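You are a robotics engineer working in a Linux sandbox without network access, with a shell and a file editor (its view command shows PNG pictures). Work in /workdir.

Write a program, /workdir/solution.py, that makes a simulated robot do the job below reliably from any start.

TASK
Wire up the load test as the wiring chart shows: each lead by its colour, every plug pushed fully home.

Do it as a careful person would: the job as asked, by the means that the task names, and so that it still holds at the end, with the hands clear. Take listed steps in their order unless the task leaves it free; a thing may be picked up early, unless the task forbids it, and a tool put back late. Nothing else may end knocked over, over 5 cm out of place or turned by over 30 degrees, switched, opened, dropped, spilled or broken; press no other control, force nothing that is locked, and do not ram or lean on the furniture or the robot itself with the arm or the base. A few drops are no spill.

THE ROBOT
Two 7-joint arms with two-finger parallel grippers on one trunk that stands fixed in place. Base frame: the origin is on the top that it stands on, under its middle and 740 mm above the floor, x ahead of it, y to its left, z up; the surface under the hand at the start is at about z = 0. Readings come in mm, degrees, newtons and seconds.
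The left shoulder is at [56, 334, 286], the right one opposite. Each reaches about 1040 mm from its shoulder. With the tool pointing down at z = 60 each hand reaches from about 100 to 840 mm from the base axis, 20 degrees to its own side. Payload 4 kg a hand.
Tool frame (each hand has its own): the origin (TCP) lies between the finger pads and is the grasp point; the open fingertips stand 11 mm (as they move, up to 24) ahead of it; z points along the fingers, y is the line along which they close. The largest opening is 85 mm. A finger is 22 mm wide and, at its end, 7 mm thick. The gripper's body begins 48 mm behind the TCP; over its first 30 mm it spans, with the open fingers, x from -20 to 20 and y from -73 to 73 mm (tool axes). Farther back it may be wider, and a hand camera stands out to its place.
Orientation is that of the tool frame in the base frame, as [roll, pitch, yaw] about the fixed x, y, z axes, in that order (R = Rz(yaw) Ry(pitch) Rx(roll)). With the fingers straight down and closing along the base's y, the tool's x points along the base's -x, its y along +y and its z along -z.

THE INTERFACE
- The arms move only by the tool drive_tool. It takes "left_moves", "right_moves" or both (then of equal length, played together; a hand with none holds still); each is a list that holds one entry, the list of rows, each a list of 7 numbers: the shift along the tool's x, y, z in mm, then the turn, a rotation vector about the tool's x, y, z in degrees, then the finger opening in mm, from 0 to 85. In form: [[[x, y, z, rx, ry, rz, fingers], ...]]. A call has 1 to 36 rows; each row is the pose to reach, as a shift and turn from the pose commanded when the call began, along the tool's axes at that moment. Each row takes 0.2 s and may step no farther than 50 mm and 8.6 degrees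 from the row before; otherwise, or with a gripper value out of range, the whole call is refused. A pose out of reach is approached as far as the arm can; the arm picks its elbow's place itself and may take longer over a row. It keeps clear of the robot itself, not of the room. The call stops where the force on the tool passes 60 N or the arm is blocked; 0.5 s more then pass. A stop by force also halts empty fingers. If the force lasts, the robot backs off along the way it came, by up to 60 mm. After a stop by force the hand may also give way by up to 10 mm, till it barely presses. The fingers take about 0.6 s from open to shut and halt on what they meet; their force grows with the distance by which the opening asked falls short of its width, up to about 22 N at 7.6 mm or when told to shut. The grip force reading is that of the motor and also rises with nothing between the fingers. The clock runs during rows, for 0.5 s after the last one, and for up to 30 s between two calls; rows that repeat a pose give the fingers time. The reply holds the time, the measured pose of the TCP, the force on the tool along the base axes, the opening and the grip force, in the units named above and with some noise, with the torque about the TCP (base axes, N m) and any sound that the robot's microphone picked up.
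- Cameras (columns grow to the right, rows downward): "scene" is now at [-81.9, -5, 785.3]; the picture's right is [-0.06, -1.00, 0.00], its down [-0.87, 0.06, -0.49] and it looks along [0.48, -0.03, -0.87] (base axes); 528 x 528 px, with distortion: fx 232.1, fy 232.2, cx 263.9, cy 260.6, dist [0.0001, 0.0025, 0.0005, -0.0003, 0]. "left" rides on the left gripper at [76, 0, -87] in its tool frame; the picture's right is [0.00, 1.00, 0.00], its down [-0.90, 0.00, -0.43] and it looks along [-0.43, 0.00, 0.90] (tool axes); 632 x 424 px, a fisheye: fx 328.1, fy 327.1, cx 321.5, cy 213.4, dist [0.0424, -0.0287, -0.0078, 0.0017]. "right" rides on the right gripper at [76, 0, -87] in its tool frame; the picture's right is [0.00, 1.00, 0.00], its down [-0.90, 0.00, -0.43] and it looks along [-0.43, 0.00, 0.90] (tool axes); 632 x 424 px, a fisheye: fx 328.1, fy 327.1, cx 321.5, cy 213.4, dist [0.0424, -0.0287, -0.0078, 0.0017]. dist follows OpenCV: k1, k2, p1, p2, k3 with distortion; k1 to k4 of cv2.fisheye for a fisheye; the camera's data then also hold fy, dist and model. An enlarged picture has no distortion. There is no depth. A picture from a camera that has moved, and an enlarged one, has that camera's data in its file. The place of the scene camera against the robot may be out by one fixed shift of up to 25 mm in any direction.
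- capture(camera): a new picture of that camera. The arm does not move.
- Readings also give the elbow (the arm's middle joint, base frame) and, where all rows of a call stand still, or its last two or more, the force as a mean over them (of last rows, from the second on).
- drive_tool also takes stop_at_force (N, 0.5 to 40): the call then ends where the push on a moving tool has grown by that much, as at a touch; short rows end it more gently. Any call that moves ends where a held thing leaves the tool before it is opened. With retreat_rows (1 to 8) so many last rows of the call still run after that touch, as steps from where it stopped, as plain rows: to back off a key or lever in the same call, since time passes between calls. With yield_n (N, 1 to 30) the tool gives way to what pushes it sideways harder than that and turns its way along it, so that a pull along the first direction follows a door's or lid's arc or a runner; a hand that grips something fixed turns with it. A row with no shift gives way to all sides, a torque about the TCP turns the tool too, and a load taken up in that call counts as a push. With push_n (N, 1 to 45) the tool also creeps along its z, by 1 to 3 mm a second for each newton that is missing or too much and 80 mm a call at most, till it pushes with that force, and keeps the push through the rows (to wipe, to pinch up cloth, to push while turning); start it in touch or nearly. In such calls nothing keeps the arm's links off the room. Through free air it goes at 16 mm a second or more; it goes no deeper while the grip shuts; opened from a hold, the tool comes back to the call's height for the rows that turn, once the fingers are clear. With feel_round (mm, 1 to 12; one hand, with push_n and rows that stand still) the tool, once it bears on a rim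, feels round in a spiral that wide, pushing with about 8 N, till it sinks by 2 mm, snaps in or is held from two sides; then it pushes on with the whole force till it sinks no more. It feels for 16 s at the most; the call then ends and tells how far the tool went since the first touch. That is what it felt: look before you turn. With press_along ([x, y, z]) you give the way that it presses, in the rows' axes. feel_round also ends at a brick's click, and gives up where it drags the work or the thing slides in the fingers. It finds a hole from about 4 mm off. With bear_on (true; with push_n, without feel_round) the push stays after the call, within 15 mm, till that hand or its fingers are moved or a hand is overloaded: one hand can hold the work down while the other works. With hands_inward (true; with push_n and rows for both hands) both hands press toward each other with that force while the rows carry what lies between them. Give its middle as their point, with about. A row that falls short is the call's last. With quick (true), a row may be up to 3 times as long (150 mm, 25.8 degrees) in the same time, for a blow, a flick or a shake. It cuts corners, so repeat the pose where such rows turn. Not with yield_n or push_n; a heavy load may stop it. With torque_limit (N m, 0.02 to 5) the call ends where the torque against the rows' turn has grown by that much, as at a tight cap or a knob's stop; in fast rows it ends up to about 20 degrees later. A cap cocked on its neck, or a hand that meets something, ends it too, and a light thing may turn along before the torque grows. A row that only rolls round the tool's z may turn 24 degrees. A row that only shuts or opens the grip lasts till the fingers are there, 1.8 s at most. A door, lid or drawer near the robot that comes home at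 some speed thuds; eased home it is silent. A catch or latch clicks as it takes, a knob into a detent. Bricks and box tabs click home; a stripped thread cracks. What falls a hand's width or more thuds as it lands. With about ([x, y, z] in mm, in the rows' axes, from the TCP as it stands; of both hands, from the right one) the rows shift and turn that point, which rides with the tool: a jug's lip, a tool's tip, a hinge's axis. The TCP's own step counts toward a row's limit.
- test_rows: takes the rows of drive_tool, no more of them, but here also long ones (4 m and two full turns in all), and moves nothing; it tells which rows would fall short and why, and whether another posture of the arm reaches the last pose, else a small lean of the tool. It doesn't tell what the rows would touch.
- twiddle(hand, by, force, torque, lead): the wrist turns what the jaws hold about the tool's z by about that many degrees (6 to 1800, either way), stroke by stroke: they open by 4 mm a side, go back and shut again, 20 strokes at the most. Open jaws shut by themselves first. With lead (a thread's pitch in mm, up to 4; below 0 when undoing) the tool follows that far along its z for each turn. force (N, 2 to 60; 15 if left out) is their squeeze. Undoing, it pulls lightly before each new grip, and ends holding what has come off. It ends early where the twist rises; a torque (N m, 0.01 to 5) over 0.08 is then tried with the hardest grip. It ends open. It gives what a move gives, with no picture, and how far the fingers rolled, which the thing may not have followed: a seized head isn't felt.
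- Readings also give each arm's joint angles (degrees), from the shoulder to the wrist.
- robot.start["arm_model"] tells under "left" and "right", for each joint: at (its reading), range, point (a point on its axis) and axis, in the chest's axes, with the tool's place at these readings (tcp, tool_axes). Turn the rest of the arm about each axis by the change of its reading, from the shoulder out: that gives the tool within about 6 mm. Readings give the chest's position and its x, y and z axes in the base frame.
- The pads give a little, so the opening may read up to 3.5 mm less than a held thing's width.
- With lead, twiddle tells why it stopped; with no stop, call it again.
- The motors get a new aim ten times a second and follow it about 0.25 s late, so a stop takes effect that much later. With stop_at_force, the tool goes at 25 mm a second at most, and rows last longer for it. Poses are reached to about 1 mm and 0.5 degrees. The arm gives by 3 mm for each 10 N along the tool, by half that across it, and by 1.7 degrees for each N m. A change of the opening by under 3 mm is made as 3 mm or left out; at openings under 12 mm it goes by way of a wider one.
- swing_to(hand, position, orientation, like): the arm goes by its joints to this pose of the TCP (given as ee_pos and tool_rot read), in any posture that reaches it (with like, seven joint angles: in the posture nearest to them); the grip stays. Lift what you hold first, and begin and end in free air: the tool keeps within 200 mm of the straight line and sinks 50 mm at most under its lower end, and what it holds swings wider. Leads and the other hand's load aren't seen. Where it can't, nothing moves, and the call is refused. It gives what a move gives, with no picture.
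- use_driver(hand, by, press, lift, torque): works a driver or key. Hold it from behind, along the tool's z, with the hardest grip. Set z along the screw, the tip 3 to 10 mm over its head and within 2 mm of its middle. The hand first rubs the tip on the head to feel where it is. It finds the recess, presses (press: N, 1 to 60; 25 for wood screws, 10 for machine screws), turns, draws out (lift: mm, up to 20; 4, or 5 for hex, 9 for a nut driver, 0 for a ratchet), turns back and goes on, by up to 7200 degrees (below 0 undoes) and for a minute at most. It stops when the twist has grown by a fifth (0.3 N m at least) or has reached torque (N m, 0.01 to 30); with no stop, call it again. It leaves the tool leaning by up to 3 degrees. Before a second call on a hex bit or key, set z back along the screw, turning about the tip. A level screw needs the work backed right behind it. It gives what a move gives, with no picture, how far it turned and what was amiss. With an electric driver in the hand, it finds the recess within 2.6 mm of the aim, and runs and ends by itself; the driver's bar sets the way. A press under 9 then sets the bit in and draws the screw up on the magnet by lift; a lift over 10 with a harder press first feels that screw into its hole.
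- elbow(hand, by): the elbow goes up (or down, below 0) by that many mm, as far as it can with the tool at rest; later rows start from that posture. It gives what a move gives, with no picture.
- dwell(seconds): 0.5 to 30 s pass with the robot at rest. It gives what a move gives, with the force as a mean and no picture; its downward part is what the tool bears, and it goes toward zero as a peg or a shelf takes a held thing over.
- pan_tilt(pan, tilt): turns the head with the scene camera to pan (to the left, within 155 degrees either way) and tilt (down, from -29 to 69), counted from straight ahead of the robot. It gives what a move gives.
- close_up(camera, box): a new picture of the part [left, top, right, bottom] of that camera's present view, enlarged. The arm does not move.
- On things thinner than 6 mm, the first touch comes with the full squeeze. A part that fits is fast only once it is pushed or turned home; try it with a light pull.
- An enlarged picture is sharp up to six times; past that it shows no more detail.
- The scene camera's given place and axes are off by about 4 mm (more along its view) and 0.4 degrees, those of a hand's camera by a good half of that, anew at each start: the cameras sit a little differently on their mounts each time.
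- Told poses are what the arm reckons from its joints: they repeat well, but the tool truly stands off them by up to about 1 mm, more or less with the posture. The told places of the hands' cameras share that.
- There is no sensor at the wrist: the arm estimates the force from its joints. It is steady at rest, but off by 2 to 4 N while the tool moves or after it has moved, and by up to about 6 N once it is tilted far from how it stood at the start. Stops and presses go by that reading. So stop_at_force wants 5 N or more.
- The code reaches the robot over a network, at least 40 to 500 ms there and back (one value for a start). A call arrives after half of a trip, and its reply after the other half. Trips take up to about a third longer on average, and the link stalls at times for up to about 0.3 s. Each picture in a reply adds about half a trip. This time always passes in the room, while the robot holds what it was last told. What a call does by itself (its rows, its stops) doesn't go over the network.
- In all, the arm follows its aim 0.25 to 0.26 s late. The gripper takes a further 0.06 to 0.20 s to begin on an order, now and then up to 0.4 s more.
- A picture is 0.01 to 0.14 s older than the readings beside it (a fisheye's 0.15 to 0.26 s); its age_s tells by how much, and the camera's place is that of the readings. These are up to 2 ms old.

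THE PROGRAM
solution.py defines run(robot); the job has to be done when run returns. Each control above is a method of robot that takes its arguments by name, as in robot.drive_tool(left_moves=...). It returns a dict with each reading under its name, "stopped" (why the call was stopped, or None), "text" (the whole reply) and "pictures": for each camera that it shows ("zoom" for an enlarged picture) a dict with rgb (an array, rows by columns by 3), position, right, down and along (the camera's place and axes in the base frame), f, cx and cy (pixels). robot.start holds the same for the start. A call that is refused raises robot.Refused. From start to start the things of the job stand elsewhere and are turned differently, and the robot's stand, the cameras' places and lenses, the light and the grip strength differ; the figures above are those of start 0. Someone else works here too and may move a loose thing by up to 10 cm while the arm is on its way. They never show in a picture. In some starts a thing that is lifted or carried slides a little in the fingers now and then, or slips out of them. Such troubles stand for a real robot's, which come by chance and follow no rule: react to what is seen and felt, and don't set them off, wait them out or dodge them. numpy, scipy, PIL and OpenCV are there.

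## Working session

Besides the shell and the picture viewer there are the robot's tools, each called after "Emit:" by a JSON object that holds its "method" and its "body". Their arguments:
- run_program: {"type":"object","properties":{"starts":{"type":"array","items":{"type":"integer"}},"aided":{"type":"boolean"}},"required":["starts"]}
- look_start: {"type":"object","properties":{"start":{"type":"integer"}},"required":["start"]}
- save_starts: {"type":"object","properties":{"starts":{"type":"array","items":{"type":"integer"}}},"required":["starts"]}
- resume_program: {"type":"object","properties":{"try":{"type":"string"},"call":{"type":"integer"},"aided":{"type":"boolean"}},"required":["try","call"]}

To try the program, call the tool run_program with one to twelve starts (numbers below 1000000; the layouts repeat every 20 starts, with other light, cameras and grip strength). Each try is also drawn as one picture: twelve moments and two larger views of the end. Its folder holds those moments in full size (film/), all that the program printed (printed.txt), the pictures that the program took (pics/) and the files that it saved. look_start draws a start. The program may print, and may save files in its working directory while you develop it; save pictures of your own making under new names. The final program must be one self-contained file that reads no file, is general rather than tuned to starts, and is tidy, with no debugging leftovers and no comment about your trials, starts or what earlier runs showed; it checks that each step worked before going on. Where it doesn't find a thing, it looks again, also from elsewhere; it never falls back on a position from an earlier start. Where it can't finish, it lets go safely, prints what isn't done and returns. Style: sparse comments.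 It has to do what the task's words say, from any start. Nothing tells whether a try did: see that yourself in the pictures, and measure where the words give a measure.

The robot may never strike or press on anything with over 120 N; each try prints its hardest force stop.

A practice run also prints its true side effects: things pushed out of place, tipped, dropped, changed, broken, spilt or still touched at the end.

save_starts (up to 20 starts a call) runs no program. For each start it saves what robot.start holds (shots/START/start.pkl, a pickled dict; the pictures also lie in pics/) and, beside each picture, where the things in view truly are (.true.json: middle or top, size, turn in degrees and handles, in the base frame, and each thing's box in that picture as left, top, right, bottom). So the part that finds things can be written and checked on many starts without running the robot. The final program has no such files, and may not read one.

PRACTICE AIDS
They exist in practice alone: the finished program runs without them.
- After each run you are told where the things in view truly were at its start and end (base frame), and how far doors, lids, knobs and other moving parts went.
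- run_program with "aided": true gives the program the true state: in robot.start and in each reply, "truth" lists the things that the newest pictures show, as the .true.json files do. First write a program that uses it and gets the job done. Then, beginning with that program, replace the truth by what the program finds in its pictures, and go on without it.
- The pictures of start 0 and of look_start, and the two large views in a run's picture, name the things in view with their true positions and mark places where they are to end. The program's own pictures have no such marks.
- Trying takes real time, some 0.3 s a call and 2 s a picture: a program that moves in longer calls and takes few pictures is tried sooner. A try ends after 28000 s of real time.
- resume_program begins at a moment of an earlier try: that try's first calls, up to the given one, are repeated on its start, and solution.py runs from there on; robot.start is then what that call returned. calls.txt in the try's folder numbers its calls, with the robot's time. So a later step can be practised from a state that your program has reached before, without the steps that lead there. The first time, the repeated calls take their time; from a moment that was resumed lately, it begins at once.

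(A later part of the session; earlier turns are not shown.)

```bash
cd /workdir; grep -v " plugs \| plans \| check \| pairs " runs/009_start0/log.txt | cut -c1-150 | head -120; grep stopped runs/009_start0/moves.txt | cut -c1-260 | head -20
```

```text
014 sockets [-5.4 9.3 -9.8] 5 [367.1 310.4 367.1 262.3 367.3 176.4 367.3 134.6 367.5 75.0 367.5 33.1 372.2 -54.0 372.2 -102.2 372.4 -212.7 372.4 -261.
017 PLAN right (red [300.0 -131.0 6.0] -96.0 0.93) (10 31 0 2.5 2) 0 0 [68.6 109.0 0.00]
020 closely [-0.71 -3.4 0.00] 2.8 1.0 at [299.1 -137.4 6.0]
020    err [0.12 -4.4 0.00]
023 gripped [0.69 0.05 0.46 -0.14 0.30 -0.09] 12.2
027 FAILED
033 PLAN right (green [292.0 -200.0 6.0] -90.0 0.95) (0 16 0 2.5 2) 7 -10 [75.5 -222.1 0.00]
036 closely [-0.83 -1.3 0.00] 1.3 0.99 at [291.2 -204.3 6.0]
036    err [0.23 -3.3 0.00]
039 gripped [0.83 -0.17 -0.60 -0.09 -0.30 -0.10] 11.9
044 hold [3.7 -2.0 -3.7 -1.0] 0.40 at [250.1 -105.3 54.2]
044    err [9.1 -1.3 -2.8]
044 ring 7 [0.00 0.50 1.0] 1.3
048 pushed 7 short 11.6 snap False end [4.3 -1.2 -2.0 0.55 -9.0 -0.55]
051 hold [-0.57 0.01 -1.2 -9.0] 0.45 at [244.3 -103.3 54.9]
051    err [9.3 -2.3 -4.1]
051 ring 7 [0.00 0.00 0.75] 1.4
055 pushed 7 short 10.2 snap False end [2.2 -0.37 -3.7 -0.30 -5.7 -0.50]
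058 hold [-1.1 0.22 -0.89 -6.0] 0.42 at [243.8 -102.8 54.3]
058    err [8.8 -2.8 -5.7]
058 ring 7 [0.00 1.0 -1.5] 1.6
062 pushed 7 short 10.1 snap False end [-3.0 -2.2 -2.1 0.61 -1.9 -0.49]
065 hold [-0.32 -0.03 0.70 0.89] 0.41 at [244.4 -102.2 56.7]
065    err [8.4 -2.2 -5.3]
065 ring 7 [0.00 0.25 0.00] 1.5
069 pushed 7 short 12.6 snap False end [-2.9 -1.8 -2.7 1.1 -2.9 0.41]
070 FAILED
077 PLAN left (blue [264.6 233.9 6.0] 72.0 0.97) (10 16 0 2.5 2) 5 0 [68.1 -200.9 0.00]
080 closely [-3.5 -4.7 0.00] 3.3 0.96 at [261.9 232.1 6.0]
080    err [-2.1 -0.88 0.00]
083 gripped [-0.50 0.19 1.1 -0.01 -0.10 -0.10] 11.9
088 hold [1.4 1.7 -0.99 1.8] 0.36 at [243.3 35.0 55.1]
088    err [0.32 2.0 -0.85]
088 ring 5 [0.00 0.25 0.00] 1.2
092 pushed 5 short 8.4 snap True end [1.9 -0.95 -1.1 -0.30 -1.2 0.00]
097 PLAN left (blue [157.0 -145.0 6.0] -36.0 0.98) (10 16 0 2.5 2) 9 0 None
100 closely [-0.85 3.3 0.00] -2.3 0.95 at [158.5 -143.6 6.0]
100    err [-0.49 2.4 0.00]
103 gripped [0.03 -0.28 -0.50 -0.09 0.00 -0.10] 11.9
106 hold [2.1 2.1 -1.8 1.4] 0.35 at [247.9 -258.6 54.0]
106    err [0.87 2.4 -1.0]
106 ring 9 [0.00 4.2 -2.2] 1.2
110 pushed 9 short 9.0 snap True end [-3.4 -0.19 0.83 -0.23 -1.1 0.58]
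115 PLAN left (yellow [207.2 -277.0 6.0] -84.0 0.94) (20 16 0 2.5 2) 4 0 [75.9 -152.8 0.00]
118 closely [0.32 3.3 0.00] -2.1 0.94 at [207.7 -276.6 6.0]
118    err [0.73 1.4 0.00]
121 gripped [-0.35 -1.0 0.40 0.20 0.60 0.29] 11.9
126 hold [5.1 1.5 -3.1 1.5] 0.35 at [245.3 75.7 53.4]
126    err [1.3 1.7 -1.6]
126 ring 4 [0.00 -1.2 0.50] 1.2
130 pushed 4 short 12.3 snap True end [4.0 0.89 -1.3 -0.37 -3.2 0.10]
135 PLAN right (yellow [160.6 -105.2 6.0] -36.0 0.99) (-40 16 -15 2.5 2) 6 0 None
138 closely [0.93 -4.9 0.00] 3.2 0.97 at [164.1 -111.7 6.0]
138    err [1.1 -4.7 -1.0]
141 gripped [-0.20 1.3 -0.61 0.07 -0.03 -0.12] 12.9
144 hold [1.7 -1.3 -3.7 -3.6] 0.31 at [246.5 -54.9 53.5]
144    err [9.5 -1.9 -3.5]
144 ring 6 [0.00 1.0 0.25] 1.2
148 pushed 6 short 11.8 snap False end [8.6 -2.7 -0.65 1.5 -9.2 0.50]
151 hold [-9.2 -0.25 1.2 -5.3] 0.39 at [236.7 -54.7 55.7]
151    err [7.7 -1.7 -4.3]
151 ring 6 [0.00 0.25 0.50] 1.2
155 pushed 6 short 11.5 snap False end [-1.9 -2.1 1.3 0.36 -3.9 -0.80]
158 hold [-1.8 -0.41 0.17 8.2] 0.39 at [244.2 -54.2 55.3]
158    err [8.2 -1.2 -4.7]
158 ring 6 [0.00 -1.2 0.75] 1.3
162 pushed 6 short 10.7 snap False end [-0.68 -1.0 -0.38 0.09 -4.8 -0.59]
165 hold [-0.56 0.22 -0.69 0.45] 0.41 at [244.2 -54.0 54.6]
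165    err [9.2 -1.00 -4.4]
165 ring 6 [0.00 -1.5 1.0] 1.3
170 pushed 6 short 9.3 snap False end [-2.4 -4.9 -1.0 0.58 -1.1 3.8]
171 FAILED
178 PLAN left (yellow [214.0 -57.0 6.0] 0.00 0.97) (10 16 0 2.5 2) 6 0 None
181 closely [-1.9 1.7 0.00] -1.8 0.94 at [215.1 -55.4 6.0]
181    err [-0.92 1.6 0.00]
184 gripped [0.76 -0.55 0.10 0.04 0.10 0.19] 11.9
187 hold [1.00 1.7 -1.3 1.9] 0.36 at [246.7 -51.0 54.3]
187    err [0.72 2.0 -1.7]
187 ring 6 [0.00 0.50 -2.0] 1.3
191 pushed 6 short 8.1 snap True end [-2.1 -0.14 0.59 -0.19 -1.3 0.38]
196 PLAN right (green [237.0 -88.0 6.0] -114.0 0.91) (10 16 0 2.5 2) 7 -10 [75.5 -222.1 0.00]
199 closely [-1.2 -2.0 0.00] -1.7 0.99 at [234.5 -92.7 6.0]
199    err [-0.51 -2.7 0.00]
202 gripped [0.61 0.43 -0.50 0.15 -0.20 -0.29] 12.2
207 hold [3.9 -1.5 2.0 -15.7] 0.29 at [247.0 -103.4 59.8]
207    err [0.97 -0.44 0.83]
207 ring 7 [0.00 -2.0 1.0] 1.4
211 pushed 7 short 16.8 snap False end [-9.9 1.1 10.1 1.2 -6.8 -0.13]
214 hold [1.4 -0.42 -1.7 -2.0] 0.27 at [246.1 -103.5 53.3]
214    err [2.1 -1.5 -0.68]
214 ring 7 [0.00 -2.0 0.25] 1.5
218 pushed 7 short 14.8 snap False end [-6.2 1.4 11.1 0.96 -10.1 -0.67]
221 hold [2.7 0.02 -3.6 -3.3] 0.29 at [248.3 -103.5 52.5]
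221    err [5.3 -2.5 -4.5]
221 ring 7 [0.00 -2.2 0.50] 1.3
225 pushed 7 short 12.3 snap False end [-6.2 1.0 6.1 0.09 -4.9 -0.14]
228 hold [0.85 -0.11 -0.63 2.5] 0.30 at [245.2 -102.4 54.8]
228    err [6.2 -2.4 -6.2]
228 ring 7 [0.00 -2.2 0.00] 1.3
232 pushed 7 short 11.1 snap False end [-2.8 0.57 6.9 0.40 -9.5 0.12]
233 FAILED
240 PLAN right (black [212.8 -124.2 6.0] -72.0 0.93) (0 16 0 2.5 2) 3 0 [110.3 -131.6 0.00]
243 closely [0.53 -1.1 0.00] 1.4 1.0 at [214.3 -128.1 6.0]
243    err [1.3 -2.1 0.00]
246 gripped [0.65 -0.18 0.20 -0.05 -0.10 -0.10] 11.9
251 hold [1.4 -1.4 1.1 3.6] 0.18 at [242.0 133.3 56.9]
251    err [3.0 -0.66 0.94]
251 ring 3 [0.00 -2.8 2.8] 1.1
255 pushed 3 short 1.8 snap True end [5.5 0.48 -1.8 0.20 -1.0 0.00]
260 PLAN right (black [138.6 -128.5 6.0] -66.0 0.93) (-20 16 -8 2.5 2) 1 0 None
263 closely [0.99 -2.9 0.00] 1.6 1.0 at [140.8 -134.2 6.0]
263    err [0.84 -3.2 0.00]
266 gripped [-0.08 -0.06 -0.41 0.03 -0.34 -0.09] 12.2
269 hold [-0.15 0.85 2.0 -11.9] 0.15 at [240.5 263.1 58.3]
269    err [0.55 1.1 2.3]
269 ring 1 [0.00 -2.0 3.8] 1.1
273 pushed 1 short 13.3 snap False end [-3.4 2.1 8.8 0.79 -10.1 -1.7]
276 hold [-0.86 0.13 -1.00 -10.2] 0.17 at [240.0 262.0 54.3]
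276    err [0.02 1.00 1.3]
276 ring 1 [0.00 -2.2 2.8] 1.2
047 141 drive r [333.8 -95.5 60.6] F[-0.10 -0.50 1.5] g11.9 q[ 44  33 -14 124  49  34  80] el[ 226 -174  640] {'stop_at_force': 8} ['stopped in row 8 (right hand): the force on the tool changed by as much as was asked; the commanded pose now l']
048 148 drive r [349.7 -96.7 58.6] F[-3.1 -0.10 2.6] g11.9 q[ 31  36 -22 116  38  41  97] el[ 273 -204  626] {'push_n': 26, 'feel_round': 4} ['the right tool went since the first touch: [15.8, -1.2, -2.1]', 'stopped in row 5 (right hand): it sank and bears aga
054 158 drive r [339.6 -94.4 63.2] F[-1.4 0.10 0.00] g11.9 q[ 33  35 -22 117  37  40  97] el[ 264 -204  631] {'stop_at_force': 8} ['stopped in row 8 (right hand): the force on the tool changed by as much as was asked; the commanded pose now l']
055 163 drive r [352.0 -95.9 59.5] F[-2.4 -0.60 0.10] g11.9 q[ 26  38 -25 111  32  46 105] el[ 295 -218  616] {'push_n': 26, 'feel_round': 5} ['the right tool went since the first touch: [12.3, -1.1, -3.8]', 'stopped in row 5 (right hand): it sank and bears ag
061 172 drive r [343.7 -96.0 60.8] F[-2.1 -2.1 -0.40] g11.9 q[ 26  38 -26 112  31  46 105] el[ 292 -219  618] {'stop_at_force': 8} ['stopped in row 9 (right hand): the force on the tool changed by as much as was asked; the commanded pose now l']
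062 175 drive r [350.8 -96.7 60.5] F[-2.7 -0.50 1.0] g11.9 q[ 24  39 -27 110  31  48 108] el[ 303 -224  611] {'push_n': 26, 'feel_round': 6} ['the right tool went since the first touch: [6.8, -0.3, -0.8]', 'stopped in row 5 (right hand): it sank and bears agai
068 184 drive r [341.1 -95.9 63.4] F[-2.0 0.30 1.5] g11.9 q[ 26  37 -27 113  32  45 104] el[ 290 -223  621] {'stop_at_force': 8} ['stopped in row 7 (right hand): the force on the tool changed by as much as was asked; the commanded pose now l']
069 190 drive r [350.8 -97.1 60.7] F[-1.4 1.5 1.7] g11.9 q[ 23  39 -28 110  31  47 108] el[ 305 -231  613] {'push_n': 26, 'feel_round': 7} ['the right tool went since the first touch: [9.6, -1.1, -2.8]', 'stopped in row 5 (right hand): it sank and bears again,
072 195 drive r [227.8 -94.3 38.4] F[0.20 0.10 4.5] g11.9 q[ 88  31  24 143  60   1  52] el[  72 -107  641] {'stop_at_force': 8} ['stopped in row 7 (right hand): the force on the tool changed by as much as was asked; the commanded pose now l']
091 257 drive l [334.1 31.3 57.4] F[2.0 0.10 -1.8] g11.9 q[ 38  36 -28 123  68  34  57] el[256 183 626] {'stop_at_force': 8} ['stopped in row 8 (left hand): the force on the tool changed by as much as was asked; the commanded pose now li']
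109 292 drive l [337.6 -258.8 56.5] F[-0.70 0.90 0.90] g11.9 q[70 56 -5 65 25 55 92] el[183   0 517] {'stop_at_force': 8} ['stopped in row 9 (left hand): the force on the tool changed by as much as was asked; the commanded pose now li']
129 351 drive l [326.8 72.3 59.0] F[-1.3 3.4 -0.70] g11.9 q[ 64  29  10 131  46  13  79] el[157 142 650] {'stop_at_force': 8} ['stopped in row 7 (left hand): the force on the tool changed by as much as was asked; the commanded pose now li']
130 355 drive l [343.1 73.1 58.8] F[-2.0 0.60 -1.6] g11.9 q[ 52  30   0 128  42  16  88] el[194 167 650] {'push_n': 26, 'feel_round': 4} ['the left tool went since the first touch: [15.1, 0.1, 0.1]', 'heard: snap', 'stopped in row 5 (left hand): it sank and be
147 391 drive r [333.7 -52.4 67.9] F[-0.90 -0.50 0.70] g12.9 q[ 39  31 -18 123  46  27  83] el[ 230 -196  647] {'stop_at_force': 8} ['stopped in row 7 (right hand): the force on the tool changed by as much as was asked; the commanded pose now l']
148 397 drive r [354.1 -54.5 67.8] F[-1.8 -0.80 1.2] g11.9 q[ 22  36 -30 115  35  35 104] el[ 290 -242  627] {'push_n': 26, 'feel_round': 4} ['the right tool went since the first touch: [20.3, -2.5, -0.7]', 'stopped in row 5 (right hand): it sank and bears aga
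154 407 drive r [346.2 -52.0 69.5] F[-1.0 0.60 1.4] g11.9 q[ 29  33 -26 118  39  32  95] el[ 265 -223  637] {'stop_at_force': 8} ['stopped in row 8 (right hand): the force on the tool changed by as much as was asked; the commanded pose now l']
155 412 drive r [355.8 -54.4 70.9] F[-4.3 0.70 1.2] g11.9 q[ 23  36 -30 114  35  37 102] el[ 288 -238  626] {'push_n': 26, 'feel_round': 5} ['the right tool went since the first touch: [9.3, -2.5, 0.6]', 'stopped in row 5 (right hand): it sank and bears again,
161 421 drive r [344.1 -52.9 69.7] F[-0.70 -0.10 0.50] g11.9 q[ 41  31 -16 124  53  26  76] el[ 225 -192  648] {'stop_at_force': 8} ['stopped in row 8 (right hand): the force on the tool changed by as much as was asked; the commanded pose now l']
162 426 drive r [354.1 -54.4 69.4] F[-1.3 0.40 1.7] g11.9 q[ 31  33 -24 119  45  31  89] el[ 257 -215  639] {'push_n': 26, 'feel_round': 6} ['the right tool went since the first touch: [9.7, -1.2, -0.4]', 'stopped in row 5 (right hand): it sank and bears again
168 435 drive r [345.6 -53.3 70.6] F[-0.40 -1.1 0.50] g11.9 q[ 41  30 -16 124  55  26  74] el[ 224 -192  648] {'stop_at_force': 8} ['stopped in row 9 (right hand): the force on the tool changed by as much as was asked; the commanded pose now l']
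```

```bash
cd /workdir; python - <<'E'
import cv2,numpy as np
ims=[]
for n in (44,51,65,88,126,144,207,214,251,269):
    im=cv2.imread(f'runs/009_start0/o{n:03d}.jpg')[:,166:466].copy(); cv2.putText(im,str(n),(4,16),0,.6,(255,0,255),2); ims.append(im)
cv2.imwrite('dev/m0.png',np.vstack([np.hstack(ims[:5]),np.hstack(ims[5:])]))
E
sed -n '/^02[2-9]/p;/^03[0-1]/p;/^04[0-9]/p' runs/009_start0/moves.txt | cut -c1-130
```

```text
022 52 drive r [297.9 -118.9 28.2] F[-1.0 1.6 1.3] g25.8 q[ 54  46  -6 109  27  54  13] el[238 -84 578] {'stop_at_force': 10} 
023 53 drive r [298.1 -118.6 28.7] F[-0.30 2.2 2.9] g12.2 q[ 54  46  -6 109  27  54  14] el[238 -86 577]  
024 55 drive r [295.5 -95.7 89.9] F[-1.5 1.1 0.80] g12.2 q[ 55  39  -8 104  24  64  17] el[ 218 -112  609]  
025 74 drive r [260.2 54.2 519.7] F[-0.10 -0.40 0.90] g12.2 q[ 55   0 -21  76  21  79  98] el[  60 -340  707] {'stop_at_force': 12
026 78 drive r [167.7 197.2 323.7] F[0.20 0.10 -0.10] g12.2 q[ 81  34 -26  67  44  91  71] el[100 -97 635]  
027 80 drive r [189.3 240.2 255.2] F[0.70 0.10 0.60] g11.9 q[ 80  42 -25  66  47  84  70] el[110 -52 599]  ['right hand out of rea
028 80 drive r [189.5 240.0 255.7] F[0.60 0.20 0.60] g11.9 q[ 80  42 -25  66  47  84  70] el[110 -52 599]  ['right hand out of rea
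029 81 drive r [189.7 240.0 254.5] F[0.60 0.20 0.90] g11.9 q[ 80  42 -25  66  47  84  70] el[110 -52 599] {'stop_at_force': 8} ['r
030 82 drive r [189.7 240.0 254.5] F[0.60 0.30 1.1] g24.1 q[ 80  42 -25  66  47  84  70] el[110 -52 599]  ['heard: thud']
031 87 swing r [419.9 -395.1 491.8] F[0.10 -0.10 1.6] g24.1 q[ 15 -12  10  90  17  75 150] el[ -27 -359  697]  
040 109 drive r [291.8 -180.1 90.2] F[0.30 0.70 1.1] g11.9 q[ 33  26 -15 126  25  42  21] el[ 217 -230  662]  
041 127 drive r [260.2 -109.7 520.0] F[0.20 0.30 1.1] g11.9 q[ 51 -21  -5  91   9  79 120] el[ -33 -454  677] {'stop_at_force': 12
042 131 drive r [180.8 -168.8 325.3] F[0.10 0.70 0.80] g11.9 q[ 50 -17 -18 118  10  76 110] el[ -18 -433  686]  
043 135 drive r [233.7 -99.2 77.4] F[0.00 0.60 0.80] g11.9 q[ 59  27 -16 132  47  36  64] el[ 162 -167  660]  
045 138 drive r [320.9 -94.6 60.0] F[1.0 -0.40 1.9] g11.9 q[ 46  32 -14 125  49  34  77] el[ 218 -170  641]  
046 138 drive r [322.0 -95.8 61.1] F[0.30 -0.30 1.6] g11.9 q[ 45  32 -14 125  48  34  79] el[ 221 -173  641]  
047 141 drive r [333.8 -95.5 60.6] F[-0.10 -0.50 1.5] g11.9 q[ 44  33 -14 124  49  34  80] el[ 226 -174  640] {'stop_at_force': 8}
048 148 drive r [349.7 -96.7 58.6] F[-3.1 -0.10 2.6] g11.9 q[ 31  36 -22 116  38  41  97] el[ 273 -204  626] {'push_n': 26, 'feel_
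049 150 drive r [317.9 -95.3 60.6] F[0.10 0.10 1.0] g11.9 q[ 46  32 -15 125  49  34  77] el[ 220 -172  641]  
```

View /workdir/dev/m0.png

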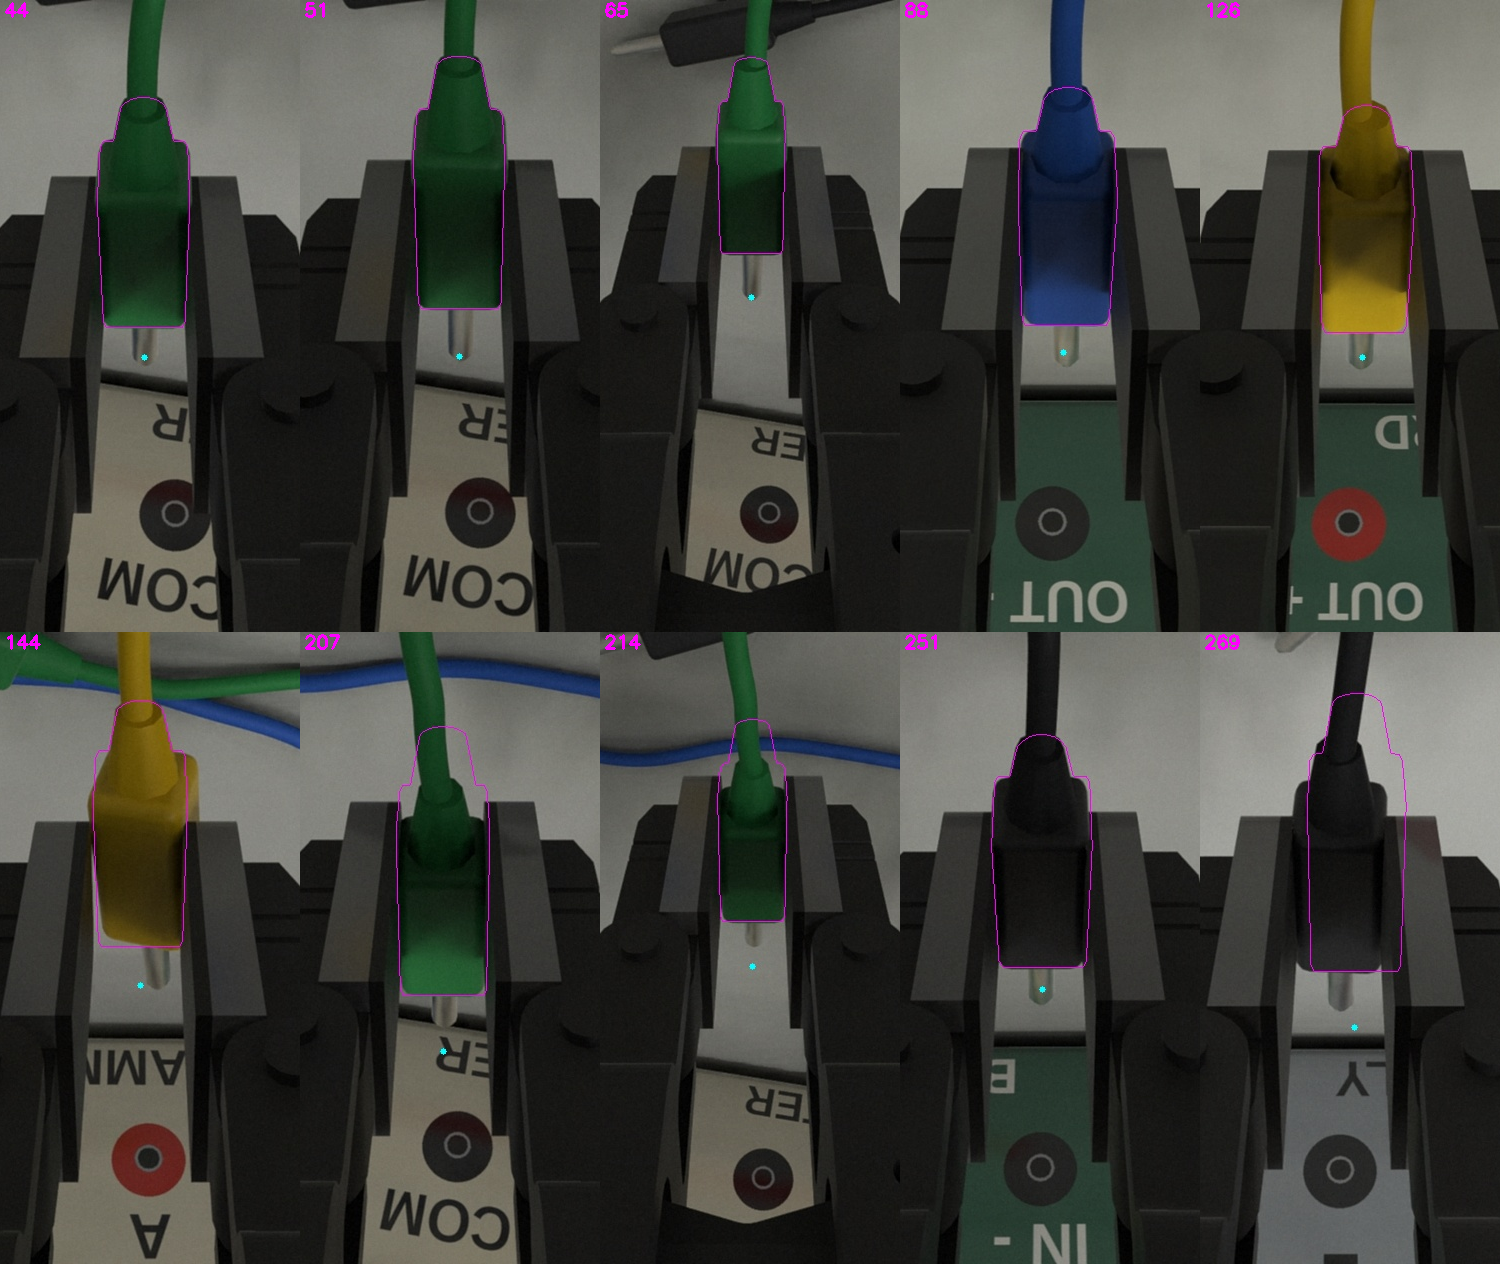

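```bash
cd /workdir; grep "^027" runs/009_start0/moves.txt | cut -c95-; sed -n '/^027/p' runs/009_start0/calls.txt | head -2; python - <<'E'
import cv2,numpy as np
a=cv2.imread('runs/005_start20/pics/008_zoom.png'); b=cv2.imread('runs/005_start27/pics/009_zoom.png')
g=lambda im:np.uint8(255*(im/255.)**.6)
cv2.imwrite('dev/m0.png',np.hstack([g(a),g(b)]))
E
cat runs/005_start20/pics/008_zoom.json
```

```text
10 -52 599]  ['right hand out of reach, approached as far as the arm can: row 5 (row 5: the arm would meet the other arm; sho']
{"position": [353.5, 375.0, 562.0], "right": [0.176, 0.9844, 0.0002], "down": [0.4075, -0.0731, 0.9103], "along": [0.8961, -0.1601, -0.414], "f": 511.6, "cx": 319.4, "cy": 202.8, "age_s": 0.173}
```

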